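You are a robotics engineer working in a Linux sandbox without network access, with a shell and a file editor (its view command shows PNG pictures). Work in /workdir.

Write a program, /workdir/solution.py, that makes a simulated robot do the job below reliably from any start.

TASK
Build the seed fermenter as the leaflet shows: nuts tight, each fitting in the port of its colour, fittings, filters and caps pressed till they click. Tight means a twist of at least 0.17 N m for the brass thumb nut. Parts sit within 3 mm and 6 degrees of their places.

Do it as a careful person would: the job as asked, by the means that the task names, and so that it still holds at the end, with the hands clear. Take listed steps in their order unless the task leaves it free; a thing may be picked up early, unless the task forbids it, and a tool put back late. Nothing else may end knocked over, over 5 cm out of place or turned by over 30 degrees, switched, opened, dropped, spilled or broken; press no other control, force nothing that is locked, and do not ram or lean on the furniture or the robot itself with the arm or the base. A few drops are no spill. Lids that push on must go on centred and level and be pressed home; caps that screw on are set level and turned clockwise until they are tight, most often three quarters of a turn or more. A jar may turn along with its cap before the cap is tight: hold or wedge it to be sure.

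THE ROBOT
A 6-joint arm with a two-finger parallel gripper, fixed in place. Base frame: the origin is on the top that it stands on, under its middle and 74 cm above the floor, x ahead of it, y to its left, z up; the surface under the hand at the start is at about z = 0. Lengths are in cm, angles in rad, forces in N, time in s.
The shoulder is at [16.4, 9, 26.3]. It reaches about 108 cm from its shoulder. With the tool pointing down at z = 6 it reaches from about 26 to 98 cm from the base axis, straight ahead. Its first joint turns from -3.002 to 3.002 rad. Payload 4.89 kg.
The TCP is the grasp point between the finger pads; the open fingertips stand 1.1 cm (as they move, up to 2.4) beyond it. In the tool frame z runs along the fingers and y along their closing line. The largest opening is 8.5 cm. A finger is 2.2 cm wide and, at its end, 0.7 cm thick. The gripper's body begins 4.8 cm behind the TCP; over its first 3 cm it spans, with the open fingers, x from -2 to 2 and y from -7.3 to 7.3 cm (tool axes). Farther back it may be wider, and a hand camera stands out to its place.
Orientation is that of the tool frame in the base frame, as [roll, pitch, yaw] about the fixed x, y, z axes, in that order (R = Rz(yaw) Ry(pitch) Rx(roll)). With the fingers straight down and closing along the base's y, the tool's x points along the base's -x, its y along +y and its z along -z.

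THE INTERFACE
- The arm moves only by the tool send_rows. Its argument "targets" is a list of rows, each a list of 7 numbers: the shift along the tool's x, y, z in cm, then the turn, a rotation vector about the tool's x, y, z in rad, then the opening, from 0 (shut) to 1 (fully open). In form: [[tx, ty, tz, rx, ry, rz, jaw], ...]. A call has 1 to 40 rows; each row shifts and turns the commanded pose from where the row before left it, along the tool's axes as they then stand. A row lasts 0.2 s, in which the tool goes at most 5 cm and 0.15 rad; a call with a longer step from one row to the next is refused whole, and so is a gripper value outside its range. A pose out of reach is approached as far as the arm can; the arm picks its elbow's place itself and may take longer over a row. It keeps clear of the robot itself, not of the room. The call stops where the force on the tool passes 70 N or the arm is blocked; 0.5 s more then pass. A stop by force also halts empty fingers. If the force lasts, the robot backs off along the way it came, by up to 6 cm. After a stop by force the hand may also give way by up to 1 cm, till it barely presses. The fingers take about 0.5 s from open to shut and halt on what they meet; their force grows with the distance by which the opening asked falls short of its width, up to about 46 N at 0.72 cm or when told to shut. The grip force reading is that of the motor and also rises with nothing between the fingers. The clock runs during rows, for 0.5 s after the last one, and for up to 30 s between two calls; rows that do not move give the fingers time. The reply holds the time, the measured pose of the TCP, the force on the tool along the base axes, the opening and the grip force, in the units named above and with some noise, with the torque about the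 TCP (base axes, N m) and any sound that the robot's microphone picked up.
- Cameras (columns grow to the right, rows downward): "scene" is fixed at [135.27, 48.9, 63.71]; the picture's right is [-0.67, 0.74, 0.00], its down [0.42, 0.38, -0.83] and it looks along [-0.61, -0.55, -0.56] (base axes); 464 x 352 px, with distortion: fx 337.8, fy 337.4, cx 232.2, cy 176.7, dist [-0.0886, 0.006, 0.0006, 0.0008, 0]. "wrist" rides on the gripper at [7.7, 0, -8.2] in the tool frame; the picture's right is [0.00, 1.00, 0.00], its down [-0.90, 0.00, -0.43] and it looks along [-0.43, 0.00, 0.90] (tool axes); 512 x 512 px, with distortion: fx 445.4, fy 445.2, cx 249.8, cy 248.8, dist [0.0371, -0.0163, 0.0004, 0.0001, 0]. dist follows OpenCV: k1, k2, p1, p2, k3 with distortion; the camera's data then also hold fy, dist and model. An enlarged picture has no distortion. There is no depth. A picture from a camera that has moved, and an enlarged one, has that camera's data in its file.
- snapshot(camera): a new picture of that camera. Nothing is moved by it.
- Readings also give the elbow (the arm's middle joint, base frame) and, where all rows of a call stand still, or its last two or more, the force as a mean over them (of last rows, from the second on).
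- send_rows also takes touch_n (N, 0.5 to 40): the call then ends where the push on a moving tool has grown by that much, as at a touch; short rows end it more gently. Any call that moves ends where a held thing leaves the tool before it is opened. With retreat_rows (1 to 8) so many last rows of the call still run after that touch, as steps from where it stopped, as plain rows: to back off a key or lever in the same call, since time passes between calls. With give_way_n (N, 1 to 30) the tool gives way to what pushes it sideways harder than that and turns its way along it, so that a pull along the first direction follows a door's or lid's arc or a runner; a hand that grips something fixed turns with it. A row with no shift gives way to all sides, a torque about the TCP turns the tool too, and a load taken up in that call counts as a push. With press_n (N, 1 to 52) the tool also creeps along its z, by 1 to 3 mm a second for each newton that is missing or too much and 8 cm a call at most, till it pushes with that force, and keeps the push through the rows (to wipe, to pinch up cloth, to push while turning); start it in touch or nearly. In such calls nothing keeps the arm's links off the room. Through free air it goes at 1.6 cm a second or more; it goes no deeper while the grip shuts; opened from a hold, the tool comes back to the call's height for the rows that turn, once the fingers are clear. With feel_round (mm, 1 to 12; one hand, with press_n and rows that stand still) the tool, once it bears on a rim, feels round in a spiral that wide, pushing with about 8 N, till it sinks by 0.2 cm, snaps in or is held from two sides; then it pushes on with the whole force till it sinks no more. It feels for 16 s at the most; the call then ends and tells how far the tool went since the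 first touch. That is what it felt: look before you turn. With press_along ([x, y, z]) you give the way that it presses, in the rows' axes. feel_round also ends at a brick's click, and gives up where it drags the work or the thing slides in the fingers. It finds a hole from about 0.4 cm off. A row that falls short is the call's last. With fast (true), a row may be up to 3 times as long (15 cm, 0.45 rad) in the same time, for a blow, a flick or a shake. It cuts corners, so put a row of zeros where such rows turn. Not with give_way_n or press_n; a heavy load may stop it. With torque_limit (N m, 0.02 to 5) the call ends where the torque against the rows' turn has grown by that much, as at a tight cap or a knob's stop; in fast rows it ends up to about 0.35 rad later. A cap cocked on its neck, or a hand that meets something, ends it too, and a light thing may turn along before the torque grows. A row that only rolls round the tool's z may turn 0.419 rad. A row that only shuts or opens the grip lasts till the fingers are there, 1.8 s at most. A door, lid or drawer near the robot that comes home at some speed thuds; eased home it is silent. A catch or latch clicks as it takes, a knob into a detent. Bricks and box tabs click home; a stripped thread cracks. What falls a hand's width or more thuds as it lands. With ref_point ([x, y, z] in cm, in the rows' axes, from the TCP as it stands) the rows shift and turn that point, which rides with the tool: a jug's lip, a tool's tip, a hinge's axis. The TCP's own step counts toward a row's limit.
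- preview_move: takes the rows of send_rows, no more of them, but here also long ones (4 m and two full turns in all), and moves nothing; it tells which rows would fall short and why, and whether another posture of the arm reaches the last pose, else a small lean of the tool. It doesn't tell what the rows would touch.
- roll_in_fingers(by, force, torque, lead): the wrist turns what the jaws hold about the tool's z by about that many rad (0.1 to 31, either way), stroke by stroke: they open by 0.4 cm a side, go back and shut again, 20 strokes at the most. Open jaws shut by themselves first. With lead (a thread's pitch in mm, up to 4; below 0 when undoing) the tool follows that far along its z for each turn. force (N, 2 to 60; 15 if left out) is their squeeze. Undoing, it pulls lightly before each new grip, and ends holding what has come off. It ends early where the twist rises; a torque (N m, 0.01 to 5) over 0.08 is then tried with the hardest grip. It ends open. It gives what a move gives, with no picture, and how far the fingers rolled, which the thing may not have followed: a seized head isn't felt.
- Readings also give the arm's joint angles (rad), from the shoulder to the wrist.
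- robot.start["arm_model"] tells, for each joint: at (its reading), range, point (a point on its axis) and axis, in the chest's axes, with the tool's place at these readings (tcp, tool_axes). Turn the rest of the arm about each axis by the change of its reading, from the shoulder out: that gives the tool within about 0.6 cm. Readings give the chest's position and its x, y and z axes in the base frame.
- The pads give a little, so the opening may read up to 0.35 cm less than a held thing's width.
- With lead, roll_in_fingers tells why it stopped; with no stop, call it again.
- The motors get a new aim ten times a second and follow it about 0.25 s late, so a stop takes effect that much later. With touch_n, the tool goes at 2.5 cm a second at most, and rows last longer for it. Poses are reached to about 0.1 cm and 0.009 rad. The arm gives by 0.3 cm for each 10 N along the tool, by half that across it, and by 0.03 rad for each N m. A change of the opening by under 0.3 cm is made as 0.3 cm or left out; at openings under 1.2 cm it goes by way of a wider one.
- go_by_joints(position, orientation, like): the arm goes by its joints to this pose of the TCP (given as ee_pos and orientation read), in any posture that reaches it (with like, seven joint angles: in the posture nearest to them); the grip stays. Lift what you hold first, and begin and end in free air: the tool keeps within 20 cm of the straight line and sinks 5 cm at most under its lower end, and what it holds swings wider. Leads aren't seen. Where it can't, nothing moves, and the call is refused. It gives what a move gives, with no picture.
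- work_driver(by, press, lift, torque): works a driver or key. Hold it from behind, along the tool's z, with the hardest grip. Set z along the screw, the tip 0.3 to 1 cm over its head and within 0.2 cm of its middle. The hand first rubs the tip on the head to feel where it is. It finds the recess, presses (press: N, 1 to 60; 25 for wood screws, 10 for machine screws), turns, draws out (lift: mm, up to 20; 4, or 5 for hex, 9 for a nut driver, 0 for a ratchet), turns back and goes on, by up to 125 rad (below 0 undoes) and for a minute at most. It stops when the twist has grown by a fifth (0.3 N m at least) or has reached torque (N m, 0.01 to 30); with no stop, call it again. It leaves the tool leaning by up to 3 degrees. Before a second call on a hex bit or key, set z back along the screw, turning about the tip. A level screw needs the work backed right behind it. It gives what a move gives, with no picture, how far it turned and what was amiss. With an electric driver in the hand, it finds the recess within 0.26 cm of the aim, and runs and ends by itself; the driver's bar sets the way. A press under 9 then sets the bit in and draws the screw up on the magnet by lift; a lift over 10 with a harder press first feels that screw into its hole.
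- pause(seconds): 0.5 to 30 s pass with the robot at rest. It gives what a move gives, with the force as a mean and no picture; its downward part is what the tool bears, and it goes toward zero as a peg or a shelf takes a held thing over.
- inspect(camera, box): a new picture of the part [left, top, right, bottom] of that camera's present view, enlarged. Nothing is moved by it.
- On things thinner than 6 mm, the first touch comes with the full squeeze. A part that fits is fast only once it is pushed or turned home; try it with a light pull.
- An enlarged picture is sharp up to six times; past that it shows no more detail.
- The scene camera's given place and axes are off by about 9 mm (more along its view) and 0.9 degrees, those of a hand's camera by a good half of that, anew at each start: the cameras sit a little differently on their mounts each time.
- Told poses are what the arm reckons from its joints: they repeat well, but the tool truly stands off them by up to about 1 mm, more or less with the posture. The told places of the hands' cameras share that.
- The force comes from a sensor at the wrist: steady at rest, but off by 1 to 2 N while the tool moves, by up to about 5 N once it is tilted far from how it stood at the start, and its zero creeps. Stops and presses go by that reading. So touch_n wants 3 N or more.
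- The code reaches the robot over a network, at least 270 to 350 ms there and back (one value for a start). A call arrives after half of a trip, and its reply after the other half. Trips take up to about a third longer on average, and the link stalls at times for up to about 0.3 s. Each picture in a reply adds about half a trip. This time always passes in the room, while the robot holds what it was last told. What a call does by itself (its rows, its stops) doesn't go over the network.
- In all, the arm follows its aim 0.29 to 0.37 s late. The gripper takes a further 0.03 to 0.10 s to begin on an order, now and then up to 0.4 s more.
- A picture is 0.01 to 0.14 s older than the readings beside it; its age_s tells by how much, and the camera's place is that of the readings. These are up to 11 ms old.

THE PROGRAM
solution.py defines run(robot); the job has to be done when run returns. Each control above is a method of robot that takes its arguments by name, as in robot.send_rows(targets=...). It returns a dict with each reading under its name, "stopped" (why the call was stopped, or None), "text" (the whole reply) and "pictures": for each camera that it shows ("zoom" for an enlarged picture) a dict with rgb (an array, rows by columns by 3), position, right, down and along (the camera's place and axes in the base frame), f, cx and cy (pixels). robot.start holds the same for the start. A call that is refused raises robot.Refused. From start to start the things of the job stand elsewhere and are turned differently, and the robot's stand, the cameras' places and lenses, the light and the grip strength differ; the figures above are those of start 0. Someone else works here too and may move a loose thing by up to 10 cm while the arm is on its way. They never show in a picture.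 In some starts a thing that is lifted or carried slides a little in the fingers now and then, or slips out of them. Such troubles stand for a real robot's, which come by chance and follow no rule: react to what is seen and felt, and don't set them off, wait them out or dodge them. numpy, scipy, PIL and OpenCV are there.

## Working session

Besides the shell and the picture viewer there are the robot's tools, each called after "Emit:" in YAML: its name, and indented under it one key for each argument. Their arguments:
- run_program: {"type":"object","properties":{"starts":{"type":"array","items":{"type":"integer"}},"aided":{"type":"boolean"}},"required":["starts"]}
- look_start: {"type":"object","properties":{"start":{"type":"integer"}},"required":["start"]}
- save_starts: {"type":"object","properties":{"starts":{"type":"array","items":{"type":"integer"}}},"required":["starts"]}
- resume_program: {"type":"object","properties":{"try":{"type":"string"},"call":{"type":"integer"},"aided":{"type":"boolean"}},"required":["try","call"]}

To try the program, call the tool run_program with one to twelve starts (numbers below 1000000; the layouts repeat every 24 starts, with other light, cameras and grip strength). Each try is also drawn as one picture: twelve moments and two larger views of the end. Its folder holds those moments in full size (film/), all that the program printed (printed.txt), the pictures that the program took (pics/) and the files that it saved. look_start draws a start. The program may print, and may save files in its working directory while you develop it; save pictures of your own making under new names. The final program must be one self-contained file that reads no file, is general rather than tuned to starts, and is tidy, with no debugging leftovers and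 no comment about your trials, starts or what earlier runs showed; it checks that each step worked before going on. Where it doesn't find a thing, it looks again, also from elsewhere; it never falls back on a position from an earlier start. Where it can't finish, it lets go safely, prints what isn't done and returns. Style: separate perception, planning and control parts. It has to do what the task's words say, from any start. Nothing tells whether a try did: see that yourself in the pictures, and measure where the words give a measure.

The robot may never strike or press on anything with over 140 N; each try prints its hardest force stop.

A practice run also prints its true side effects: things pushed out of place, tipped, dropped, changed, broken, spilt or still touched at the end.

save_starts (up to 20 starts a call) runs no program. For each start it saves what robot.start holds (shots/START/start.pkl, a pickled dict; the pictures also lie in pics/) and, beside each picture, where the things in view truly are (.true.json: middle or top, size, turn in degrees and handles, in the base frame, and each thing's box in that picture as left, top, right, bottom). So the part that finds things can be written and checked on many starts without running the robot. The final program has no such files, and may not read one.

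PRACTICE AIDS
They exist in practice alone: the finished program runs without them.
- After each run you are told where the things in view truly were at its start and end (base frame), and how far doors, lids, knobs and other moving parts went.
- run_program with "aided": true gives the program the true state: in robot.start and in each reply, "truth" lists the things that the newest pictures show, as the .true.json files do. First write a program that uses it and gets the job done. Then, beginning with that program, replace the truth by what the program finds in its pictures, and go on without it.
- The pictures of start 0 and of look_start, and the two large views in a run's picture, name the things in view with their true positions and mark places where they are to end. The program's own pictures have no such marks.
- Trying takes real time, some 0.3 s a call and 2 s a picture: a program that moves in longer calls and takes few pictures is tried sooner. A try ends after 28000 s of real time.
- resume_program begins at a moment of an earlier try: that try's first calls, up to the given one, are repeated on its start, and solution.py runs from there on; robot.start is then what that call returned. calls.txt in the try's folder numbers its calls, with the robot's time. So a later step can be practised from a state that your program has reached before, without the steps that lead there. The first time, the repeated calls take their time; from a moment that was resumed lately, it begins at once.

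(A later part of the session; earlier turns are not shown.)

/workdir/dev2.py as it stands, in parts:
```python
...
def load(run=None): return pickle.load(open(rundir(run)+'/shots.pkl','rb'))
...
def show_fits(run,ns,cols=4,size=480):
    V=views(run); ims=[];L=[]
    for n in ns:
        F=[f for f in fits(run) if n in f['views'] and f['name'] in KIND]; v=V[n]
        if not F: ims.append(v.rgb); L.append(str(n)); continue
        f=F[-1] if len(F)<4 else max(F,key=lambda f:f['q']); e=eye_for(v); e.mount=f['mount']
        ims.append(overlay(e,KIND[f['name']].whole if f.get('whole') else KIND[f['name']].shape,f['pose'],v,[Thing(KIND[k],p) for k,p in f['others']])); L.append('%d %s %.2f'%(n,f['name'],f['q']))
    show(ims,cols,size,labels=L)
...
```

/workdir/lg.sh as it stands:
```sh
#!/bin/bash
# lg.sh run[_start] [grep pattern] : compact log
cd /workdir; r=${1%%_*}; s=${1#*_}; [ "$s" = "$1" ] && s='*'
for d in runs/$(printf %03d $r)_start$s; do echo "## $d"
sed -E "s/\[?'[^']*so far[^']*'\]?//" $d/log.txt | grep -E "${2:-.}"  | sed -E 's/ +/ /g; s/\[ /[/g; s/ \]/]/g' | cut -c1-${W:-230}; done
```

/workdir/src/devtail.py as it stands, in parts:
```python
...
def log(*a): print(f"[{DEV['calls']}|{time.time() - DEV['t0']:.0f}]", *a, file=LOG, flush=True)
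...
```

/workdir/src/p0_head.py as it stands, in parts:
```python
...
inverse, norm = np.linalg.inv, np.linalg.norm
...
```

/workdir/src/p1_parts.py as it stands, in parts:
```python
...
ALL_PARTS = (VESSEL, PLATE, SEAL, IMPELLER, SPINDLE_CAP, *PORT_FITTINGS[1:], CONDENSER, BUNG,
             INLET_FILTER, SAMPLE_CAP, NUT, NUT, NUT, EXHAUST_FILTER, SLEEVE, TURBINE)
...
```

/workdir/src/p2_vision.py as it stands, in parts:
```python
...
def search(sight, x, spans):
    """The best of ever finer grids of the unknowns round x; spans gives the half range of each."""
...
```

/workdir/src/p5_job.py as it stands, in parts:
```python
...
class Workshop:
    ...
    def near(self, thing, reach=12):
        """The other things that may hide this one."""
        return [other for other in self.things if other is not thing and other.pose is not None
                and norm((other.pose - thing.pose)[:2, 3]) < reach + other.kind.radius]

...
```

Emit:
run_program:
  starts: [72,73,74,75,76,77,78,79,80,81,82,83]

```text
start 72: the program ran to its end; ended at 1461 s after 777 calls; force stops 0; side effects: none; picture: runs/036_start72/film.png
truly, at the start (base frame, cm): fermenter vessel middle [72.0, -1.4, 7.5], turned 172.0 degrees; steel turbine middle [92.5, 2.4, 1.2], turned 173.0 degrees; white spacer sleeve middle [85.9, 1.8, 1.0], turned -148.0 degrees; teal impeller middle [97.8, 8.8, 1.2], turned 157.0 degrees; red seal ring middle [110.8, -2.2, 0.6], turned -161.0 degrees; beige head plate middle [93.1, -10.8, 1.7], turned -179.0 degrees; purple spindle cap middle [97.9, 0.0, 0.7], turned -150.0 degrees; brass thumb nut middle [63.8, 12.2, 0.9], turned -179.0 degrees; brass thumb nut middle [41.4, -2.5, 0.9], turned -144.0 degrees; red acidity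 probe middle [39.3, -18.8, 7.1], turned 169.0 degrees; blue oxygen probe middle [56.6, -22.0, 7.1], turned 169.0 degrees; yellow temperature sensor middle [43.6, -19.6, 7.0], turned 169.0 degrees; green air sparger middle [34.9, -17.9, 7.5], turned 169.0 degrees; orange sample pipe middle [52.2, -21.2, 7.0], turned 169.0 degrees; black blanking bung middle [60.9, -22.8, 9.8], turned 169.0 degrees; green inlet filter middle [56.9, 7.2, 1.5], turned -153.0 degrees
truly, at the end (base frame, cm): fermenter vessel middle [71.9, -1.5, 7.5], turned 172.0 degrees; steel turbine middle [71.9, -1.4, 5.2], turned 170.0 degrees; white spacer sleeve middle [71.9, -1.5, 7.4], turned -152.0 degrees; beige head plate middle [71.7, -2.5, 14.5], turned 172.0 degrees; brass thumb nut middle [71.0, -8.0, 14.8], turned 106.0 degrees; brass thumb nut middle [78.2, 0.5, 14.8], turned -154.0 degrees; brass thumb nut middle [66.4, 2.2, 14.8], turned 62.0 degrees; red acidity probe middle [73.1, -4.8, 11.9], turned -133.0 degrees; blue oxygen probe middle [69.7, -4.3, 11.9], turned -179.0 degrees; yellow temperature sensor middle [75.3, -2.0, 11.8], turned -159.0 degrees; green air sparger middle [68.4, -1.0, 12.3], turned -149.0 degrees; orange sample pipe middle [74.0, 1.2, 11.8], turned -165.0 degrees; black blanking bung middle [70.5, 1.7, 14.5], turned -164.0 degrees; green inlet filter middle [68.4, -1.0, 19.6], turned -159.0 degrees; orange sample cap middle [74.0, 1.2, 17.9], turned -151.0 degrees; finned condenser middle [71.8, -1.5, 18.2], turned -159.0 degrees
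The fermenter is built.

start 73: the program ran to its end; ended at 1438 s after 778 calls; force stops 0; side effects: none; picture: runs/036_start73/film.png
truly, at the start (base frame, cm): fermenter vessel middle [71.1, -7.6, 7.5], turned -177.0 degrees; steel turbine middle [86.0, 15.1, 1.2], turned 167.0 degrees; white spacer sleeve middle [80.6, 12.7, 1.0], turned -179.0 degrees; teal impeller middle [97.1, 6.4, 1.2], turned -172.0 degrees; red seal ring middle [109.9, -0.2, 0.6], turned 178.0 degrees; beige head plate middle [91.4, -8.1, 1.7], turned -155.0 degrees; purple spindle cap middle [103.3, 8.6, 0.7], turned -175.0 degrees; brass thumb nut middle [52.8, -2.3, 0.9], turned 152.0 degrees; brass thumb nut middle [53.4, -8.5, 0.9], turned 161.0 degrees; brass thumb nut middle [46.8, 5.5, 0.9], turned -179.0 degrees; red acidity probe middle [34.7, -19.5, 7.1], turned 180.0 degrees; blue oxygen probe middle [52.3, -19.5, 7.1], turned 180.0 degrees; yellow temperature sensor middle [39.1, -19.5, 7.0], turned 180.0 degrees; green air sparger middle [30.3, -19.5, 7.5], turned 180.0 degrees; orange sample pipe middle [47.9, -19.5, 7.0], turned 180.0 degrees; black blanking bung middle [56.7, -19.5, 9.8], turned 180.0 degrees
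truly, at the end (base frame, cm): fermenter vessel middle [71.0, -7.7, 7.5], turned -177.0 degrees; steel turbine middle [71.0, -7.7, 5.2], turned 127.0 degrees; white spacer sleeve middle [71.1, -7.7, 7.4], turned 164.0 degrees; beige head plate middle [71.0, -8.8, 14.5], turned -178.0 degrees; brass thumb nut middle [76.9, -4.7, 14.8], turned 158.0 degrees; brass thumb nut middle [71.3, -14.3, 14.8], turned 70.0 degrees; brass thumb nut middle [64.9, -5.2, 14.8], turned 13.0 degrees; red acidity probe middle [72.8, -10.8, 11.9], turned -122.0 degrees; yellow temperature sensor middle [74.5, -7.7, 11.8], turned -148.0 degrees; green air sparger middle [67.5, -7.9, 12.3], turned -133.0 degrees; orange sample pipe middle [72.6, -4.7, 11.8], turned -158.0 degrees; black blanking bung middle [69.1, -4.8, 14.5], turned -163.0 degrees; green inlet filter middle [67.5, -8.0, 19.5], turned -171.0 degrees; orange sample cap middle [72.6, -4.7, 17.9], turned -114.0 degrees; finned condenser middle [71.0, -7.8, 18.2], turned -153.0 degrees; white exhaust filter middle [70.9, -7.8, 22.4], turned -150.0 degrees
The fermenter is built.

start 74: the program ran to its end; ended at 1447 s after 795 calls; force stops 0; side effects: none; picture: runs/036_start74/film.png
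truly, at the start (base frame, cm): fermenter vessel middle [71.3, -0.2, 7.5], turned 165.0 degrees; steel turbine middle [73.1, 14.0, 1.2], turned 143.0 degrees; white spacer sleeve middle [92.0, 2.3, 1.0], turned 171.0 degrees; teal impeller middle [97.0, 4.5, 1.2], turned -164.0 degrees; red seal ring middle [109.4, -2.3, 0.6], turned 147.0 degrees; beige head plate middle [91.7, -9.1, 1.7], turned 168.0 degrees; purple spindle cap middle [101.1, 15.6, 0.7], turned 155.0 degrees; brass thumb nut middle [56.9, 2.9, 0.9], turned -155.0 degrees; brass thumb nut middle [52.1, -0.4, 0.9], turned 172.0 degrees; brass thumb nut middle [57.9, -4.2, 0.9], turned -150.0 degrees; red acidity probe middle [39.5, -23.8, 7.1], turned -160.0 degrees; blue oxygen probe middle [56.0, -17.7, 7.1], turned -160.0 degrees; yellow temperature sensor middle [43.6, -22.3, 7.0], turned -160.0 degrees; green air sparger middle [35.3, -25.3, 7.5], turned -160.0 degrees; orange sample pipe middle [51.8, -19.2, 7.0], turned -160.0 degrees; black blanking bung middle [60.1, -16.2, 9.8], turned -160.0 degrees
truly, at the end (base frame, cm): fermenter vessel middle [71.1, -0.3, 7.5], turned 164.0 degrees; beige head plate middle [70.8, -1.3, 14.5], turned 164.0 degrees; brass thumb nut middle [66.2, 4.0, 14.8], turned 23.0 degrees; brass thumb nut middle [77.7, 0.7, 14.8], turned -156.0 degrees; brass thumb nut middle [69.3, -6.7, 14.8], turned 129.0 degrees; red acidity probe middle [71.9, -3.8, 11.9], turned -121.0 degrees; yellow temperature sensor middle [74.4, -1.4, 11.8], turned -146.0 degrees; green air sparger middle [67.7, 0.6, 12.3], turned -111.0 degrees; orange sample pipe middle [73.6, 2.0, 11.8], turned -135.0 degrees; black blanking bung middle [70.2, 3.0, 14.5], turned -136.0 degrees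; green inlet filter middle [67.7, 0.6, 19.6], turned -173.0 degrees; orange sample cap middle [73.6, 2.0, 17.9], turned -174.0 degrees; finned condenser middle [71.1, -0.4, 18.2], turned -126.0 degrees; white exhaust filter middle [71.0, -0.4, 22.4], turned -157.0 degrees; probe holder middle [47.7, -20.8, 4.6], turned -160.0 degrees
The fermenter is built.

start 75: the program ran to its end; ended at 1427 s after 764 calls; force stops 0; side effects: none; picture: runs/036_start75/film.png
truly, at the start (base frame, cm): fermenter vessel middle [73.3, -3.6, 7.5], turned 169.0 degrees; steel turbine middle [73.3, 14.3, 1.2], turned -166.0 degrees; white spacer sleeve middle [92.5, 13.8, 1.0], turned -168.0 degrees; teal impeller middle [86.7, 15.7, 1.2], turned -169.0 degrees; red seal ring middle [111.0, 2.5, 0.6], turned 171.0 degrees; beige head plate middle [94.5, -3.5, 1.7], turned 173.0 degrees; purple spindle cap middle [98.0, 13.5, 0.7], turned -170.0 degrees; brass thumb nut middle [61.0, 0.3, 0.9], turned -175.0 degrees; brass thumb nut middle [51.2, 5.4, 0.9], turned 166.0 degrees; brass thumb nut middle [45.5, 2.0, 0.9], turned 157.0 degrees; red acidity probe middle [31.0, -10.8, 7.1], turned -168.0 degrees; blue oxygen probe middle [48.2, -7.2, 7.1], turned -168.0 degrees; yellow temperature sensor middle [35.3, -9.9, 7.0], turned -168.0 degrees; green air sparger middle [26.7, -11.7, 7.5], turned -168.0 degrees; orange sample pipe middle [43.9, -8.1, 7.0], turned -168.0 degrees; black blanking bung middle [52.5, -6.3, 9.8], turned -168.0 degrees
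truly, at the end (base frame, cm): fermenter vessel middle [73.3, -3.7, 7.5], turned 168.0 degrees; steel turbine middle [73.3, -3.7, 5.2], turned 172.0 degrees; beige head plate middle [73.0, -4.8, 14.5], turned 168.0 degrees; brass thumb nut middle [72.0, -10.2, 14.8], turned 80.0 degrees; brass thumb nut middle [79.7, -2.2, 14.8], turned 168.0 degrees; brass thumb nut middle [68.0, 0.2, 14.8], turned -40.0 degrees; red acidity probe middle [74.4, -7.1, 11.9], turned -135.0 degrees; blue oxygen probe middle [70.9, -6.4, 11.9], turned -166.0 degrees; yellow temperature sensor middle [76.7, -4.5, 11.8], turned -140.0 degrees; green air sparger middle [69.8, -3.1, 12.3], turned -127.0 degrees; orange sample pipe middle [75.6, -1.2, 11.8], turned -149.0 degrees; black blanking bung middle [72.2, -0.5, 14.5], turned -160.0 degrees; green inlet filter middle [69.8, -3.1, 19.5], turned -165.0 degrees; orange sample cap middle [75.6, -1.2, 17.9], turned -141.0 degrees; finned condenser middle [73.2, -3.8, 18.2], turned -148.0 degrees; white exhaust filter middle [73.2, -3.8, 22.4], turned 173.0 degrees
The fermenter is built.

start 76: the program ran to its end; ended at 1493 s after 779 calls; force stops 1, the hardest at 70 N; side effects: none; picture: runs/036_start76/film.png
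truly, at the start (base frame, cm): fermenter vessel middle [70.9, -2.2, 7.5], turned -179.0 degrees; steel turbine middle [84.2, 10.2, 1.2], turned -168.0 degrees; white spacer sleeve middle [90.3, 15.4, 1.0], turned -159.0 degrees; teal impeller middle [100.3, 12.9, 1.2], turned -176.0 degrees; red seal ring middle [110.2, -5.3, 0.6], turned -159.0 degrees; beige head plate middle [90.9, -7.5, 1.7], turned -171.0 degrees; purple spindle cap middle [108.7, 5.5, 0.7], turned -164.0 degrees; brass thumb nut middle [59.0, 1.3, 0.9], turned -168.0 degrees; brass thumb nut middle [62.4, 13.0, 0.9], turned 174.0 degrees; brass thumb nut middle [50.1, 2.9, 0.9], turned 167.0 degrees; red acidity probe middle [34.5, -11.0, 7.1], turned -172.0 degrees; blue oxygen probe middle [51.9, -8.5, 7.1], turned -172.0 degrees; yellow temperature sensor middle [38.8, -10.4, 7.0], turned -172.0 degrees; green air sparger middle [30.1, -11.7, 7.5], turned -172.0 degrees; orange sample pipe middle [47.6, -9.1, 7.0], turned -172.0 degrees; black blanking bung middle [56.3, -7.8, 9.8], turned -172.0 degrees
truly, at the end (base frame, cm): fermenter vessel middle [70.8, -2.3, 7.5], turned -179.0 degrees; steel turbine middle [70.9, -2.3, 5.2], turned -177.0 degrees; beige head plate middle [70.8, -3.3, 14.5], turned -180.0 degrees; brass thumb nut middle [70.9, -8.9, 14.8], turned 148.0 degrees; brass thumb nut middle [76.8, 0.6, 14.8], turned 166.0 degrees; brass thumb nut middle [64.8, 0.4, 14.8], turned -14.0 degrees; red acidity probe middle [72.6, -5.3, 11.9], turned -126.0 degrees; yellow temperature sensor middle [74.3, -2.3, 11.8], turned -146.0 degrees; green air sparger middle [67.3, -2.3, 12.3], turned -136.0 degrees; orange sample pipe middle [72.6, 0.7, 11.8], turned -142.0 degrees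; black blanking bung middle [69.0, 0.7, 14.5], turned -156.0 degrees; green inlet filter middle [67.3, -2.3, 19.5], turned 173.0 degrees; orange sample cap middle [72.5, 0.7, 17.9], turned -139.0 degrees; finned condenser middle [70.8, -2.3, 18.2], turned -152.0 degrees; white exhaust filter middle [70.8, -2.3, 22.4], turned -140.0 degrees
The fermenter is built.

start 77: the program ran to its end; ended at 1556 s after 825 calls; force stops 0; side effects: none; picture: runs/036_start77/film.png
truly, at the start (base frame, cm): fermenter vessel middle [70.2, -5.3, 7.5], turned 172.0 degrees; steel turbine middle [78.8, 14.9, 1.2], turned 152.0 degrees; white spacer sleeve middle [82.4, 6.9, 1.0], turned 153.0 degrees; teal impeller middle [93.6, 5.1, 1.2], turned 160.0 degrees; red seal ring middle [106.6, -5.6, 0.6], turned 160.0 degrees; beige head plate middle [89.4, -7.6, 1.7], turned 179.0 degrees; purple spindle cap middle [103.7, 8.2, 0.7], turned 177.0 degrees; brass thumb nut middle [64.1, 13.9, 0.9], turned -174.0 degrees; brass thumb nut middle [63.5, 6.8, 0.9], turned 178.0 degrees; brass thumb nut middle [56.9, 15.5, 0.9], turned -149.0 degrees; red acidity probe middle [33.3, -12.0, 7.1], turned -173.0 degrees; blue oxygen probe middle [50.8, -10.0, 7.1], turned -173.0 degrees; yellow temperature sensor middle [37.7, -11.5, 7.0], turned -173.0 degrees; green air sparger middle [29.0, -12.6, 7.5], turned -173.0 degrees; orange sample pipe middle [46.4, -10.5, 7.0], turned -173.0 degrees; black blanking bung middle [55.2, -9.5, 9.8], turned -173.0 degrees
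truly, at the end (base frame, cm): fermenter vessel middle [70.1, -5.3, 7.5], turned 172.0 degrees; steel turbine middle [70.1, -5.3, 5.2], turned 113.0 degrees; beige head plate middle [70.0, -6.3, 14.5], turned 172.0 degrees; brass thumb nut middle [76.4, -3.3, 14.8], turned 175.0 degrees; brass thumb nut middle [69.2, -11.8, 14.8], turned 147.0 degrees; brass thumb nut middle [64.6, -1.7, 14.8], turned 54.0 degrees; red acidity probe middle [71.5, -8.6, 11.9], turned -136.0 degrees; blue oxygen probe middle [68.0, -8.1, 11.9], turned -167.0 degrees; yellow temperature sensor middle [73.7, -5.8, 11.8], turned -146.0 degrees; green air sparger middle [66.7, -4.9, 12.3], turned -131.0 degrees; orange sample pipe middle [72.3, -2.6, 11.8], turned -156.0 degrees; black blanking bung middle [68.9, -2.1, 14.5], turned -161.0 degrees; green inlet filter middle [66.7, -4.9, 19.6], turned -169.0 degrees; orange sample cap middle [72.3, -2.6, 17.9], turned -143.0 degrees; finned condenser middle [70.2, -5.4, 18.2], turned -151.0 degrees; white exhaust filter middle [70.2, -5.4, 22.4], turned -146.0 degrees
The fermenter is built.

start 78: the program ran to its end; ended at 160 s after 111 calls; force stops 0; side effects: none; picture: runs/036_start78/film.png
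truly, at the start (base frame, cm): fermenter vessel middle [70.7, -4.9, 7.5], turned -170.0 degrees; steel turbine middle [75.0, 13.1, 1.2], turned -142.0 degrees; white spacer sleeve middle [81.9, 16.4, 1.0], turned 172.0 degrees; teal impeller middle [97.2, 10.1, 1.2], turned -158.0 degrees; red seal ring middle [110.1, 0.8, 0.6], turned -146.0 degrees; beige head plate middle [90.3, -2.5, 1.7], turned 169.0 degrees; purple spindle cap middle [93.4, 15.4, 0.7], turned -178.0 degrees; brass thumb nut middle [68.3, 8.6, 0.9], turned 156.0 degrees; brass thumb nut middle [55.1, 0.3, 0.9], turned 160.0 degrees; brass thumb nut middle [56.7, 4.8, 0.9], turned -171.0 degrees; red acidity probe middle [34.3, -13.3, 7.1], turned -170.0 degrees; blue oxygen probe middle [51.7, -10.2, 7.1], turned -170.0 degrees; yellow temperature sensor middle [38.7, -12.5, 7.0], turned -170.0 degrees; green air sparger middle [30.0, -14.1, 7.5], turned -170.0 degrees; orange sample pipe middle [47.3, -11.0, 7.0], turned -170.0 degrees; black blanking bung middle [56.0, -9.5, 9.8], turned -170.0 degrees
truly, at the end (base frame, cm): fermenter vessel middle [70.7, -4.9, 7.5], turned -170.0 degrees; steel turbine middle [75.0, 13.1, 1.2], turned -142.0 degrees; white spacer sleeve middle [81.9, 16.4, 1.0], turned 172.0 degrees; teal impeller middle [97.2, 10.1, 1.2], turned -158.0 degrees; red seal ring middle [110.1, 0.8, 0.6], turned -146.0 degrees; beige head plate middle [90.3, -2.5, 1.7], turned 169.0 degrees; purple spindle cap middle [93.4, 15.4, 0.7], turned -178.0 degrees; brass thumb nut middle [68.3, 8.6, 0.9], turned 156.0 degrees; brass thumb nut middle [55.1, 0.3, 0.9], turned 160.0 degrees; brass thumb nut middle [56.7, 4.8, 0.9], turned -171.0 degrees; red acidity probe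 middle [34.3, -13.3, 7.1], turned -170.0 degrees; blue oxygen probe middle [51.7, -10.2, 7.1], turned -170.0 degrees; yellow temperature sensor middle [38.7, -12.5, 7.0], turned -170.0 degrees; green air sparger middle [30.0, -14.1, 7.5], turned -170.0 degrees; orange sample pipe middle [47.3, -11.0, 7.0], turned -170.0 degrees; black blanking bung middle [56.0, -9.5, 9.8], turned -170.0 degrees
Stopped, as not found: turbine. Not done: all parts.

start 79: the program ran to its end; ended at 1452 s after 781 calls; force stops 0; side effects: none; picture: runs/036_start79/film.png
truly, at the start (base frame, cm): fermenter vessel middle [69.3, -0.8, 7.5], turned 176.0 degrees; steel turbine middle [82.2, 10.3, 1.2], turned -180.0 degrees; white spacer sleeve middle [80.2, 14.9, 1.0], turned -149.0 degrees; teal impeller middle [97.0, 14.8, 1.2], turned -173.0 degrees; red seal ring middle [108.9, -0.9, 0.6], turned 160.0 degrees; beige head plate middle [92.5, -2.8, 1.7], turned 180.0 degrees; purple spindle cap middle [103.6, 16.6, 0.7], turned 166.0 degrees; brass thumb nut middle [55.8, -5.1, 0.9], turned 162.0 degrees; brass thumb nut middle [64.9, 11.9, 0.9], turned 178.0 degrees; brass thumb nut middle [57.4, 2.1, 0.9], turned 154.0 degrees; red acidity probe middle [36.6, -17.5, 7.1], turned 170.0 degrees; blue oxygen probe middle [53.9, -20.6, 7.1], turned 170.0 degrees; yellow temperature sensor middle [40.9, -18.3, 7.0], turned 170.0 degrees; green air sparger middle [32.2, -16.7, 7.5], turned 170.0 degrees; orange sample pipe middle [49.6, -19.8, 7.0], turned 170.0 degrees; black blanking bung middle [58.2, -21.4, 9.8], turned 170.0 degrees
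truly, at the end (base frame, cm): fermenter vessel middle [69.4, -1.1, 7.5], turned 173.0 degrees; beige head plate middle [69.2, -2.1, 14.5], turned 173.0 degrees; brass thumb nut middle [68.7, -7.6, 14.8], turned 92.0 degrees; brass thumb nut middle [63.8, 2.4, 14.8], turned -38.0 degrees; brass thumb nut middle [75.7, 1.0, 14.8], turned 154.0 degrees; red acidity probe middle [70.7, -4.3, 11.9], turned -131.0 degrees; blue oxygen probe middle [67.3, -3.9, 11.9], turned -177.0 degrees; yellow temperature sensor middle [72.8, -1.5, 11.8], turned -157.0 degrees; green air sparger middle [65.9, -0.7, 12.3], turned -147.0 degrees; orange sample pipe middle [71.4, 1.7, 11.8], turned -162.0 degrees; black blanking bung middle [67.9, 2.1, 14.5], turned -167.0 degrees; green inlet filter middle [65.8, -0.7, 19.5], turned -164.0 degrees; orange sample cap middle [71.4, 1.7, 17.9], turned -173.0 degrees; finned condenser middle [69.3, -1.1, 18.2], turned -156.0 degrees; white exhaust filter middle [69.3, -1.1, 22.4], turned -166.0 degrees; probe holder middle [45.2, -19.0, 4.6], turned 170.0 degrees
The fermenter is built.

start 80: the program ran to its end; ended at 1442 s after 766 calls; force stops 1, the hardest at 70 N; side effects: none; picture: runs/036_start80/film.png
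truly, at the start (base frame, cm): fermenter vessel middle [70.9, 0.7, 7.5], turned -178.0 degrees; steel turbine middle [80.9, 15.4, 1.2], turned -166.0 degrees; white spacer sleeve middle [87.0, 15.8, 1.0], turned -178.0 degrees; teal impeller middle [97.5, 14.8, 1.2], turned 162.0 degrees; red seal ring middle [108.4, -8.8, 0.6], turned -153.0 degrees; beige head plate middle [90.2, -5.1, 1.7], turned -160.0 degrees; purple spindle cap middle [109.5, 11.3, 0.7], turned 162.0 degrees; brass thumb nut middle [58.3, 3.9, 0.9], turned 152.0 degrees; brass thumb nut middle [55.7, 15.3, 0.9], turned -151.0 degrees; brass thumb nut middle [45.4, -1.8, 0.9], turned 175.0 degrees; red acidity probe middle [42.7, -16.8, 7.1], turned 168.0 degrees; blue oxygen probe middle [59.9, -20.5, 7.1], turned 168.0 degrees; yellow temperature sensor middle [47.0, -17.7, 7.0], turned 168.0 degrees; green air sparger middle [38.4, -15.9, 7.5], turned 168.0 degrees; orange sample pipe middle [55.6, -19.6, 7.0], turned 168.0 degrees; black blanking bung middle [64.2, -21.4, 9.8], turned 168.0 degrees
truly, at the end (base frame, cm): fermenter vessel middle [70.8, 0.6, 7.5], turned -179.0 degrees; beige head plate middle [70.8, -0.4, 14.5], turned -179.0 degrees; brass thumb nut middle [70.9, -6.0, 14.8], turned 92.0 degrees; brass thumb nut middle [76.7, 3.5, 14.8], turned -159.0 degrees; brass thumb nut middle [64.8, 3.3, 14.8], turned 1.0 degrees; red acidity probe middle [72.5, -2.5, 11.9], turned -126.0 degrees; blue oxygen probe middle [69.0, -2.5, 11.9], turned 178.0 degrees; yellow temperature sensor middle [74.3, 0.6, 11.8], turned -161.0 degrees; green air sparger middle [67.3, 0.5, 12.3], turned -157.0 degrees; orange sample pipe middle [72.5, 3.6, 11.8], turned -112.0 degrees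; black blanking bung middle [69.0, 3.6, 14.5], turned -167.0 degrees; green inlet filter middle [67.2, 0.5, 19.6], turned -170.0 degrees; orange sample cap middle [72.5, 3.6, 17.9], turned 151.0 degrees; finned condenser middle [70.7, 0.6, 18.2], turned -147.0 degrees; white exhaust filter middle [70.7, 0.6, 22.4], turned -166.0 degrees
The fermenter is built.

start 81: the program ran to its end; ended at 1585 s after 811 calls; force stops 0; side effects: none; picture: runs/036_start81/film.png
truly, at the start (base frame, cm): fermenter vessel middle [70.6, 0.0, 7.5], turned -173.0 degrees; steel turbine middle [77.3, 16.2, 1.2], turned 176.0 degrees; white spacer sleeve middle [84.0, 14.7, 1.0], turned -161.0 degrees; teal impeller middle [99.9, 12.2, 1.2], turned -155.0 degrees; red seal ring middle [109.9, -0.1, 0.6], turned -166.0 degrees; beige head plate middle [91.0, -5.3, 1.7], turned -167.0 degrees; purple spindle cap middle [106.3, 9.3, 0.7], turned -178.0 degrees; brass thumb nut middle [68.4, 14.4, 0.9], turned 150.0 degrees; brass thumb nut middle [51.2, 1.4, 0.9], turned -179.0 degrees; brass thumb nut middle [55.9, 1.3, 0.9], turned 153.0 degrees; red acidity probe middle [33.2, -8.7, 7.1], turned 161.0 degrees; blue oxygen probe middle [49.9, -14.3, 7.1], turned 161.0 degrees; yellow temperature sensor middle [37.4, -10.1, 7.0], turned 161.0 degrees; green air sparger middle [29.1, -7.3, 7.5], turned 161.0 degrees; orange sample pipe middle [45.7, -12.9, 7.0], turned 161.0 degrees; black blanking bung middle [54.1, -15.7, 9.8], turned 161.0 degrees
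truly, at the end (base frame, cm): fermenter vessel middle [70.6, -0.1, 7.5], turned -173.0 degrees; steel turbine middle [70.6, -0.1, 5.2], turned -176.0 degrees; beige head plate middle [70.6, -1.2, 14.5], turned -174.0 degrees; brass thumb nut middle [76.2, 3.4, 14.8], turned 145.0 degrees; brass thumb nut middle [64.3, 2.0, 14.8], turned 174.0 degrees; brass thumb nut middle [71.3, -6.6, 14.8], turned 61.0 degrees; red acidity probe middle [72.6, -3.0, 11.9], turned 148.0 degrees; blue oxygen probe middle [69.1, -3.4, 11.9], turned 178.0 degrees; yellow temperature sensor middle [74.0, 0.2, 11.8], turned -173.0 degrees; green air sparger middle [67.0, -0.6, 12.3], turned -156.0 degrees; orange sample pipe middle [71.9, 3.0, 11.8], turned -172.0 degrees; black blanking bung middle [68.4, 2.7, 14.5], turned -172.0 degrees; green inlet filter middle [67.0, -0.6, 19.5], turned -177.0 degrees; orange sample cap middle [71.9, 3.0, 17.9], turned 179.0 degrees; finned condenser middle [70.5, -0.2, 18.2], turned -173.0 degrees; white exhaust filter middle [70.5, -0.2, 22.4], turned -176.0 degrees
The fermenter is built.

start 82: the program ran to its end; ended at 1498 s after 744 calls; force stops 0; side effects: none; picture: runs/036_start82/film.png
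truly, at the start (base frame, cm): fermenter vessel middle [70.9, -6.6, 7.5], turned 177.0 degrees; steel turbine middle [84.8, 11.8, 1.2], turned 151.0 degrees; white spacer sleeve middle [95.5, 3.2, 1.0], turned -167.0 degrees; teal impeller middle [97.7, 12.6, 1.2], turned 162.0 degrees; red seal ring middle [109.4, 1.2, 0.6], turned -179.0 degrees; beige head plate middle [91.8, -9.6, 1.7], turned -179.0 degrees; purple spindle cap middle [105.5, 9.3, 0.7], turned 160.0 degrees; brass thumb nut middle [68.4, 5.8, 0.9], turned -155.0 degrees; brass thumb nut middle [51.3, 3.3, 0.9], turned 148.0 degrees; brass thumb nut middle [58.5, -3.6, 0.9], turned -177.0 degrees; red acidity probe middle [34.1, -13.4, 7.1], turned 166.0 degrees; blue oxygen probe middle [51.2, -17.6, 7.1], turned 166.0 degrees; yellow temperature sensor middle [38.4, -14.4, 7.0], turned 166.0 degrees; green air sparger middle [29.9, -12.4, 7.5], turned 166.0 degrees; orange sample pipe middle [47.0, -16.5, 7.0], turned 166.0 degrees; black blanking bung middle [55.5, -18.6, 9.8], turned 166.0 degrees
truly, at the end (base frame, cm): fermenter vessel middle [70.8, -6.5, 7.5], turned 177.0 degrees; beige head plate middle [70.7, -7.6, 14.5], turned 177.0 degrees; brass thumb nut middle [76.9, -4.1, 14.8], turned -159.0 degrees; brass thumb nut middle [65.0, -3.4, 14.8], turned -55.0 degrees; brass thumb nut middle [70.5, -13.1, 14.8], turned 107.0 degrees; red acidity probe middle [72.3, -9.7, 11.9], turned -127.0 degrees; blue oxygen probe middle [68.8, -9.5, 11.9], turned 175.0 degrees; yellow temperature sensor middle [74.2, -6.8, 11.8], turned -167.0 degrees; green air sparger middle [67.3, -6.4, 12.3], turned -158.0 degrees; orange sample pipe middle [72.7, -3.7, 11.8], turned -168.0 degrees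; black blanking bung middle [69.2, -3.5, 14.5], turned -172.0 degrees; green inlet filter middle [67.2, -6.4, 19.5], turned 178.0 degrees; orange sample cap middle [72.6, -3.7, 17.9], turned 175.0 degrees; finned condenser middle [70.7, -6.6, 18.2], turned -166.0 degrees; white exhaust filter middle [70.7, -6.6, 22.4], turned -178.0 degrees; probe holder middle [42.7, -15.5, 4.6], turned 166.0 degrees
The fermenter is built.

start 83: the program ran to its end; ended at 1579 s after 819 calls; force stops 0; side effects: none; picture: runs/036_start83/film.png
truly, at the start (base frame, cm): fermenter vessel middle [71.3, -3.8, 7.5], turned -160.0 degrees; steel turbine middle [85.6, 13.5, 1.2], turned -153.0 degrees; white spacer sleeve middle [93.6, 5.8, 1.0], turned -141.0 degrees; teal impeller middle [100.3, 10.2, 1.2], turned -156.0 degrees; red seal ring middle [111.1, 1.3, 0.6], turned 166.0 degrees; beige head plate middle [94.6, -8.8, 1.7], turned 176.0 degrees; purple spindle cap middle [108.9, 12.4, 0.7], turned 159.0 degrees; brass thumb nut middle [71.0, 10.8, 0.9], turned -170.0 degrees; brass thumb nut middle [62.4, 10.8, 0.9], turned -179.0 degrees; brass thumb nut middle [55.4, 16.2, 0.9], turned 144.0 degrees; red acidity probe middle [34.5, -13.6, 7.1], turned -168.0 degrees; blue oxygen probe middle [51.8, -10.1, 7.1], turned -168.0 degrees; yellow temperature sensor middle [38.8, -12.7, 7.0], turned -168.0 degrees; green air sparger middle [30.2, -14.5, 7.5], turned -168.0 degrees; orange sample pipe middle [47.5, -11.0, 7.0], turned -168.0 degrees; black blanking bung middle [56.1, -9.2, 9.8], turned -168.0 degrees
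truly, at the end (base frame, cm): fermenter vessel middle [71.3, -3.8, 7.5], turned -161.0 degrees; beige head plate middle [71.6, -4.9, 14.5], turned -161.0 degrees; brass thumb nut middle [73.4, -10.1, 14.8], turned 113.0 degrees; brass thumb nut middle [76.1, 0.7, 14.8], turned 177.0 degrees; brass thumb nut middle [64.7, -3.1, 14.8], turned -66.0 degrees; red acidity probe middle [73.9, -6.2, 11.9], turned -105.0 degrees; blue oxygen probe middle [70.6, -7.4, 11.9], turned -165.0 degrees; yellow temperature sensor middle [74.6, -2.8, 11.8], turned -140.0 degrees; green air sparger middle [68.0, -5.0, 12.3], turned -24.0 degrees; orange sample pipe middle [72.0, -0.5, 11.8], turned -115.0 degrees; black blanking bung middle [68.6, -1.6, 14.5], turned -155.0 degrees; green inlet filter middle [67.9, -5.1, 19.5], turned 158.0 degrees; orange sample cap middle [71.9, -0.5, 17.9], turned 145.0 degrees; finned condenser middle [71.3, -3.9, 18.2], turned -145.0 degrees; white exhaust filter middle [71.2, -3.9, 22.4], turned -168.0 degrees; probe holder middle [43.1, -11.9, 4.6], turned -168.0 degrees
The fermenter is built.
```

```bash
cd /workdir; W=170 ./lg.sh 36_78 'turbine|TROUBLE'; for s in 76 80; do n=$(grep -n -i 'passed\|70 N\|too high\|blocked' runs/036_start$s/log.txt | head -1 | cut -d: -f1); echo "== $s line $n"; [ -n "$n" ] && sed -n "$((n-8)),$((n+6))p" runs/036_start$s/log.txt | sed -E 's/ +/ /g' | cut -c1-250; done; W=150 ./lg.sh 36 'TROUBLE|END'
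```

```text
## runs/036_start78
[47|72] identify turbine [56.733 4.426] -> [56.375 4.414] q 0.18 
[48|74] identify turbine [97.033 -20.474] -> [98.491 -20.831] q 0.14 
[54|83] identify turbine [81.838 16.056] -> [81.872 16.096] q 0.23 
[55|85] identify turbine [96.638 -20.544] -> [97.085 -21.075] q 0.23 
[56|87] identify turbine [98.238 -21.244] -> [97.076 -21.082] q 0.24 
[67|100] identify turbine [74.87 12.794] -> [74.952 12.86] q 0.64 
[68|102] identify turbine [73.77 12.494] -> [74.941 12.85] q 0.62 
[69|102] identify turbine [64.57 -3.506] -> [64.57 -3.506] q 0.00 
[73|108] identify turbine [57.488 -7.983] -> [57.984 -8.535] q 0.11 
[76|111] identify turbine [29.719 -17.127] -> [29.739 -17.213] q 0.12 
[77|112] identify turbine [57.519 -12.227] -> [57.93 -11.696] q 0.10 
[78|114] identify turbine [28.819 -11.427] -> [28.836 -12.089] q 0.10 
[81|117] identify turbine [33.65 -14.402] -> [33.392 -15.187] q 0.07 
[82|119] identify turbine [51.45 -9.402] -> [51.637 -9.82] q 0.07 
[83|120] identify turbine [34.65 -11.702] -> [34.564 -11.746] q 0.06 
[86|123] identify turbine [81.851 16.174] -> [81.897 16.196] q 0.27 
[89|128] identify turbine [95.348 9.285] -> [96.094 9.426] q 0.09 
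[90|129] identify turbine [127.948 18.085] -> [129.128 17.925] q 0.04 
[93|132] identify turbine [88.158 -25.178] -> [87.666 -26.] q 0.16 
[94|133] identify turbine [84.758 -25.078] -> [84.598 -24.837] q 0.13 
[95|134] identify turbine [85.758 -25.078] -> [84.792 -24.857] q 0.13 
[98|138] identify turbine [84.395 -26.473] -> [85.663 -26.596] q 0.13 
[99|139] identify turbine [77.295 -2.073] -> [76.784 -2.729] q 0.00 
[100|140] identify turbine [76.095 -38.573] -> [75.65 -39.685] q 0.12 
[103|144] identify turbine [30.092 -13.097] -> [28.965 -13.634] q 0.05 
[104|145] identify turbine [34.292 -12.297] -> [33.219 -12.605] q 0.10 
[105|146] identify turbine [51.192 -9.797] -> [52.259 -11.147] q 0.08 
[108|153] identify turbine [38.768 -14.334] -> [38.775 -14.241] q 0.00 
[108|153] !! TROUBLE not found: turbine
== 76 line 357
[491|1957] send_rows 12 [-0.05 0.01 1.15] {'touch_n': 3} -> z 19.28 F [0.1, -0.3, 0.9] T [0.02, 0.01, -0.02] o 0.0 g 50.9 stopped in row 9: the force on the tool changed by as much as was aske 
[492|1962] send_rows 1 [0. 0. 0.25] {} -> z 19.28 F [-0.5, 0.0, 7.1] T [0.08, 0.08, -0.02] o 0.0 g 51.1 
[493|1969] send_rows 1 [-0.01 0.01 0.25] {} -> z 19.27 F [-1.5, 0.6, 11.4] T [0.07, 0.11, -0.01] o 0.0 g 56.6 
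[494|1975] send_rows 1 [-0.02 0.02 0.25] {} -> z 19.27 F [-0.2, 1.5, 15.8] T [0.06, 0.07, -0.02] o 0.0 g 57.1 
[495|1982] send_rows 1 [-0.03 0. 0.25] {} -> z 19.26 F [-1.4, 1.4, 21.8] T [0.14, 0.11, -0.01] o 0.0 g 56.8 
[496|1988] send_rows 1 [-0.03 0.01 0.25] {} -> z 19.21 F [-2.1, 2.3, 26.1] T [0.19, 0.16, -0.02] o 0.0 g 57.1 
[497|1994] send_rows 1 [-0.05 0.02 0.25] {} -> z 19.17 F [-1.9, 1.1, 30.2] T [0.12, 0.21, -0.02] o 0.0 g 56.7 
[498|2000] send_rows 1 [-0.03 0.02 0.25] {} -> z 19.12 F [-2.6, 0.8, 33.4] T [0.14, 0.2, -0.01] o 0.0 g 57.0 
[499|2006] send_rows 1 [-0.03 0.03 0.25] {} -> z 18.74 F [0.2, -0.2, 2.4] T [-0.02, 0.04, -0.03] o 0.0 g 50.6 stopped in row 1: the force on the tool passed its limit at 70 N (the ['heard: snap']
[500|2009] send_rows 1 [ 0. -0.01 -2. ] {} -> z 20.70 F [0.2, -0.6, 0.0] T [0.06, 0.03, -0.04] o 0.0 g 50.7 
[501|2010] send_rows 2 [0. 0. 0.] {} -> z 20.71 F [0.23, -0.48, 0.3] T [0.08, 0.06, -0.04] o 2.48 g 0.0 
[502|2011] gauge blanking bung -0.01 lean 0.3 q [0.84 0.85 0.83 0.83 0.52 0.36] 
[502|2011] == CHECKPOINT 21 click_in acidity probe real 2011s t 1059.3
[502|2012] grasp acidity probe yaw 50 tilt 0 0.5s
[503|2013] send_rows 2 [0. 0. 0.] {} -> z 20.70 F [0.24, -0.49, 0.27] T [0.04, 0.04, -0.03] o 2.87 g 0.1 
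== 80 line 355
[493|1910] send_rows 11 [-0.07 -0.01 1.07] {'touch_n': 3} -> z 19.29 F [0.3, -0.8, 1.2] T [0.07, -0.02, 0.03] o 0.0 g 39.1 stopped in row 9: the force on the tool changed by as much as was aske 
[494|1915] send_rows 1 [0. 0. 0.25] {} -> z 19.29 F [-0.4, -0.7, 5.6] T [0.09, 0.02, 0.02] o 0.0 g 39.4 
[495|1920] send_rows 1 [0. 0.01 0.25] {} -> z 19.25 F [-2.1, 0.0, 12.3] T [0.08, 0.01, 0.02] o 0.0 g 43.8 
[496|1925] send_rows 1 [-0.02 0.03 0.25] {} -> z 19.25 F [-0.4, 0.0, 15.1] T [0.1, 0.03, 0.03] o 0.0 g 43.8 
[497|1930] send_rows 1 [-0.01 0.01 0.25] {} -> z 19.24 F [-2.4, 0.3, 22.2] T [0.1, 0.04, 0.03] o 0.0 g 43.7 
[498|1935] send_rows 1 [-0.03 0.03 0.25] {} -> z 19.21 F [-2.6, 0.7, 25.8] T [0.07, 0.12, 0.02] o 0.0 g 43.2 
[499|1941] send_rows 1 [-0.03 0.04 0.25] {} -> z 19.20 F [-1.7, -0.1, 30.0] T [0.08, 0.11, 0.02] o 0.0 g 43.7 
[500|1946] send_rows 1 [-0.02 0.03 0.25] {} -> z 19.17 F [-2.8, -0.3, 34.0] T [-0.02, 0.14, 0.02] o 0.0 g 43.8 
[501|1953] send_rows 1 [-0.02 0.04 0.25] {} -> z 18.73 F [-1.2, -0.5, 2.3] T [0.06, 0.04, 0.01] o 0.0 g 43.5 stopped in row 1: the force on the tool passed its limit at 70 N (the ['heard: snap']
[502|1956] send_rows 1 [ 0.01 -0.02 -2. ] {} -> z 20.73 F [0.4, -0.3, 0.5] T [0.01, 0.01, -0.01] o 0.0 g 39.3 
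[503|1957] send_rows 2 [0. 0. 0.] {} -> z 20.72 F [0.31, -0.33, 0.47] T [0.0, 0.01, -0.01] o 2.48 g 0.0 
[504|1958] gauge blanking bung 0.00 lean 0.8 q [0.8 0.79 0.8 0.79 0.5 0.38] 
[504|1958] == CHECKPOINT 21 click_in acidity probe real 1958s t 1035.4
[504|1959] grasp acidity probe yaw 30 tilt 0 0.5s
[505|1960] send_rows 2 [0. 0. 0.] {} -> z 20.72 F [0.3, -0.34, 0.48] T [0.01, 0.01, -0.01] o 2.88 g 0.1 
## runs/036_start72
[777|2481] END real 2481s
## runs/036_start73
[778|2437] END real 2437s
## runs/036_start74
[235|360] !! TROUBLE the thumb nut is not where it was
[795|2426] END real 2426s
## runs/036_start75
[764|2483] END real 2483s
## runs/036_start76
[779|2755] END real 2755s
## runs/036_start77
[229|373] !! TROUBLE the thumb nut is not where it was
[825|2573] END real 2573s
## runs/036_start78
[108|153] !! TROUBLE not found: turbine
[111|156] END real 156s
## runs/036_start79
[237|390] !! TROUBLE the thumb nut is not where it was
[781|2551] END real 2551s
## runs/036_start80
[766|2591] END real 2591s
## runs/036_start81
[240|412] !! TROUBLE the thumb nut is not where it was
[811|2564] END real 2564s
## runs/036_start82
[744|2625] END real 2625s
## runs/036_start83
[577|1957] !! TROUBLE the air sparger is not where it was
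[758|2422] !! TROUBLE the exhaust filter is not where it was
[819|2632] END real 2632s
```

```bash
cd /workdir; W=170 ./lg.sh 36_78 'identify' | grep -v turbine | awk '$NF>0.3' ; cat qs.py; W=170 ./lg.sh 36_78 'identify (sleeve|exhaust|turbine)' | head -30
```

```text
## runs/036_start78
[4|5] identify vessel [70.726 -5.775] -> [70.681 -5.745] q 0.55 
[6|8] identify head plate [90.926 -2.475] -> [90.947 -2.446] q 0.87 
[33|54] identify impeller [97.433 9.926] -> [97.491 9.98] q 0.72 
[34|55] identify spindle cap [93.333 15.226] -> [93.431 15.254] q 0.85 
[35|57] identify inlet filter [56.533 11.926] -> [56.511 12.049] q 0.86 
[36|58] identify sample cap [62.133 7.926] -> [62.246 8.119] q 0.89 
[37|60] identify thumb nut [55.133 0.126] -> [55.13 0.193] q 0.78 
[38|62] identify thumb nut [68.333 8.326] -> [68.292 8.441] q 0.74 
[39|64] identify thumb nut [56.633 4.526] -> [56.693 4.682] q 0.44 
[46|71] identify sleeve [75.033 13.026] -> [75.143 13.054] q 0.63 
[51|77] identify seal ring [110.038 0.556] -> [110.103 0.567] q 0.90 
[59|91] identify acidity probe [34.17 -13.506] -> [34.243 -13.448] q 0.80 
[60|92] identify oxygen probe [50.77 -9.606] -> [51.636 -10.415] q 0.85 
[61|93] identify temperature sensor [38.577 -12.692] -> [38.597 -12.689] q 0.85 
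[62|94] identify sample pipe [47.246 -11.181] -> [47.277 -11.17] q 0.84 
[63|95] identify condenser [42.912 -11.937] -> [42.933 -11.942] q 0.73 
[64|96] identify blanking bung [55.916 -9.669] -> [55.969 -9.661] q 0.79 
[65|98] identify thumb nut [56.67 4.594] -> [56.684 4.639] q 0.77 
[66|99] identify exhaust filter [39.57 0.294] -> [39.602 0.296] q 0.78 
[72|106] identify air sparger [29.908 -14.204] -> [29.949 -14.218] q 0.77 
import re,sys,glob,collections,numpy as np
G=collections.defaultdict(list);F=collections.defaultdict(list);H=collections.defaultdict(list)
for r in sys.argv[1:]:
  for d in sorted(glob.glob('/workdir/runs/%03d_start*'%int(r))):
    if d.endswith('031_start34'): continue
    on=False
    for l in open(d+'/log.txt'):
        on|='CHECKPOINT' in l
        if not on: continue
        m=re.search(r'gauge (.*?) ([-\d.]+|None) .*q \[([^]]*)\]',l)
        if m: G[m[1]].append((max(map(float,m[3].split())),m[2]))
        m=re.search(r'fit (.*?) \[\d+\] q ([\d.]+)',l)
        if m: F[m[1]].append(float(m[2]))
        m=re.search(r'in hand (.*?) q [\d.]+>([\d.]+)',l)
        if m: H[m[1]].append(float(m[2]))
for k in F:
    g=sorted(G.get(k,[])); hs=[float(h) for q,h in g if h!='None']
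    print('%-19s'%k,'fit',np.sort(F[k])[:4],'med %.2f'%np.median(F[k]),'| hand',np.sort(H.get(k,[]))[:3],'| gauge',[q for q,h in g[:4]],'h %.2f..%.2f'%(min(hs),max(hs)) if hs else '')
## runs/036_start78
[42|67] identify exhaust filter [86.533 -19.474] -> [86.567 -19.468] q 0.08 
[43|68] identify exhaust filter [92.033 -20.274] -> [90.876 -19.429] q 0.09 
[44|69] identify exhaust filter [74.633 12.326] -> [74.504 12.187] q 0.17 
[45|70] identify sleeve [56.633 4.626] -> [56.302 4.581] q 0.23 
[46|71] identify sleeve [75.033 13.026] -> [75.143 13.054] q 0.63 
[47|72] identify turbine [56.733 4.426] -> [56.375 4.414] q 0.18 
[48|74] identify turbine [97.033 -20.474] -> [98.491 -20.831] q 0.14 
[52|80] identify exhaust filter [81.438 17.156] -> [81.812 16.036] q 0.06 
[53|81] identify exhaust filter [79.538 17.156] -> [79.618 17.117] q 0.06 
[54|83] identify turbine [81.838 16.056] -> [81.872 16.096] q 0.23 
[55|85] identify turbine [96.638 -20.544] -> [97.085 -21.075] q 0.23 
[56|87] identify turbine [98.238 -21.244] -> [97.076 -21.082] q 0.24 
[66|99] identify exhaust filter [39.57 0.294] -> [39.602 0.296] q 0.78 
[67|100] identify turbine [74.87 12.794] -> [74.952 12.86] q 0.64 
[68|102] identify turbine [73.77 12.494] -> [74.941 12.85] q 0.62 
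[69|102] identify turbine [64.57 -3.506] -> [64.57 -3.506] q 0.00 
[73|108] identify turbine [57.488 -7.983] -> [57.984 -8.535] q 0.11 
[76|111] identify turbine [29.719 -17.127] -> [29.739 -17.213] q 0.12 
[77|112] identify turbine [57.519 -12.227] -> [57.93 -11.696] q 0.10 
[78|114] identify turbine [28.819 -11.427] -> [28.836 -12.089] q 0.10 
[81|117] identify turbine [33.65 -14.402] -> [33.392 -15.187] q 0.07 
[82|119] identify turbine [51.45 -9.402] -> [51.637 -9.82] q 0.07 
[83|120] identify turbine [34.65 -11.702] -> [34.564 -11.746] q 0.06 
[86|123] identify turbine [81.851 16.174] -> [81.897 16.196] q 0.27 
[89|128] identify turbine [95.348 9.285] -> [96.094 9.426] q 0.09 
[90|129] identify turbine [127.948 18.085] -> [129.128 17.925] q 0.04 
[93|132] identify turbine [88.158 -25.178] -> [87.666 -26.] q 0.16 
[94|133] identify turbine [84.758 -25.078] -> [84.598 -24.837] q 0.13 
[95|134] identify turbine [85.758 -25.078] -> [84.792 -24.857] q 0.13 
```

```bash
cd /workdir; cat > idstat.py <<'E'
import re,sys,glob,pickle,collections,numpy as np
from dev2 import *
T=collections.defaultdict(list);Fa=collections.defaultdict(list)
truth={}
for d in sorted(glob.glob('/workdir/runs/036_start*'))+sorted(glob.glob('/workdir/runs/032_start*')):
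    s=int(d.split('start')[1]); c=sorted(glob.glob(d+'/ck*'))
    if c and s%24 not in truth: truth[s%24]=[(k.name,t['pose'][:2,3]) for k,t in zip(ALL_PARTS,pickle.load(open(c[0],'rb'))['things'])]
for r in sys.argv[1:]:
  for d in sorted(glob.glob('/workdir/runs/%03d_start*'%int(r))):
    s=int(d.split('start')[1])
    for l in open(d+'/log.txt'):
        if 'CHECKPOINT' in l: break
        m=re.search(r'\[(\d+)\|.*identify (.*?) \[.*-> \[(.*)\] q ([\d.]+)',l)
        if m:
            p=np.array(m[3].split(),float); near=min(truth[s%24],key=lambda t:norm(t[1]-p)); dist=norm(near[1]-p)
            if near[0]==m[2] and dist<2: T[m[2]].append(float(m[4]))
            else: Fa[m[2]].append((float(m[4]),near[0] if dist<2.5 else '-','%s_%d:%s'%(r,s,m[1])))
for k in T: print('%-18s'%k,len(T[k]),np.sort(T[k])[:5],'med %.2f'%np.median(T[k]),'| false',sorted(Fa[k])[::-1][:4])
E
python3 idstat.py 31 32 33 34 35 36; cat > a_.py <<'E'
from dev2 import *
show_fits((36,78),[46,67,54,86],4,450)
E
python3 a_.py
```

```text
vessel             59 [0.38 0.4  0.45 0.46 0.47] med 0.61 | false []
head plate         59 [0.81 0.85 0.85 0.87 0.87] med 0.90 | false [(0.22, '-', '36_78:5')]
impeller           59 [0.2  0.66 0.67 0.69 0.7 ] med 0.75 | false []
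spindle cap        64 [0.21 0.21 0.22 0.23 0.23] med 0.86 | false []
inlet filter       58 [0.81 0.82 0.82 0.82 0.82] med 0.85 | false [(0.21, '-', '36_80:46')]
sample cap         59 [0.16 0.84 0.87 0.87 0.88] med 0.94 | false [(0.2, '-', '31_30:46'), (0.16, '-', '31_32:44'), (0.14, '-', '32_56:50'), (0.13, '-', '36_79:45')]
thumb nut          188 [0.25 0.26 0.37 0.37 0.38] med 0.76 | false [(0.31, '-', '32_52:38'), (0.29, '-', '36_82:39'), (0.29, '-', '32_51:38'), (0.28, '-', '32_51:37')]
sleeve             57 [0.82 0.84 0.87 0.87 0.88] med 0.93 | false [(0.63, 'turbine', '36_78:46'), (0.57, 'turbine', '31_30:40'), (0.54, 'turbine', '31_32:35'), (0.49, 'turbine', '31_28:37')]
turbine            61 [0.16 0.16 0.62 0.63 0.64] med 0.73 | false [(0.32, 'sleeve', '34_4:40'), (0.32, 'sleeve', '31_34:39'), (0.31, 'sleeve', '31_27:41'), (0.3, 'sleeve', '36_83:40')]
seal ring          58 [0.89 0.89 0.9  0.9  0.9 ] med 0.92 | false []
acidity probe      70 [0.22 0.22 0.25 0.28 0.43] med 0.82 | false []
exhaust filter     58 [0.64 0.67 0.69 0.72 0.73] med 0.87 | false [(0.19, 'turbine', '35_3:36'), (0.19, 'turbine', '34_2:40'), (0.19, 'thumb nut', '33_59:37'), (0.18, 'turbine', '36_75:36')]
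oxygen probe       78 [0.15 0.22 0.23 0.34 0.37] med 0.84 | false [(0.19, 'oxygen probe', '32_55:48'), (0.18, 'oxygen probe', '31_31:50'), (0.16, 'oxygen probe', '33_55:48')]
temperature sensor 59 [0.32 0.71 0.72 0.76 0.76] med 0.89 | false []
air sparger        58 [0.67 0.67 0.69 0.7  0.71] med 0.80 | false []
sample pipe        58 [0.72 0.72 0.76 0.77 0.78] med 0.86 | false []
condenser          58 [0.65 0.68 0.69 0.7  0.7 ] med 0.77 | false []
blanking bung      61 [0.34 0.5  0.52 0.62 0.65] med 0.79 | false []
```

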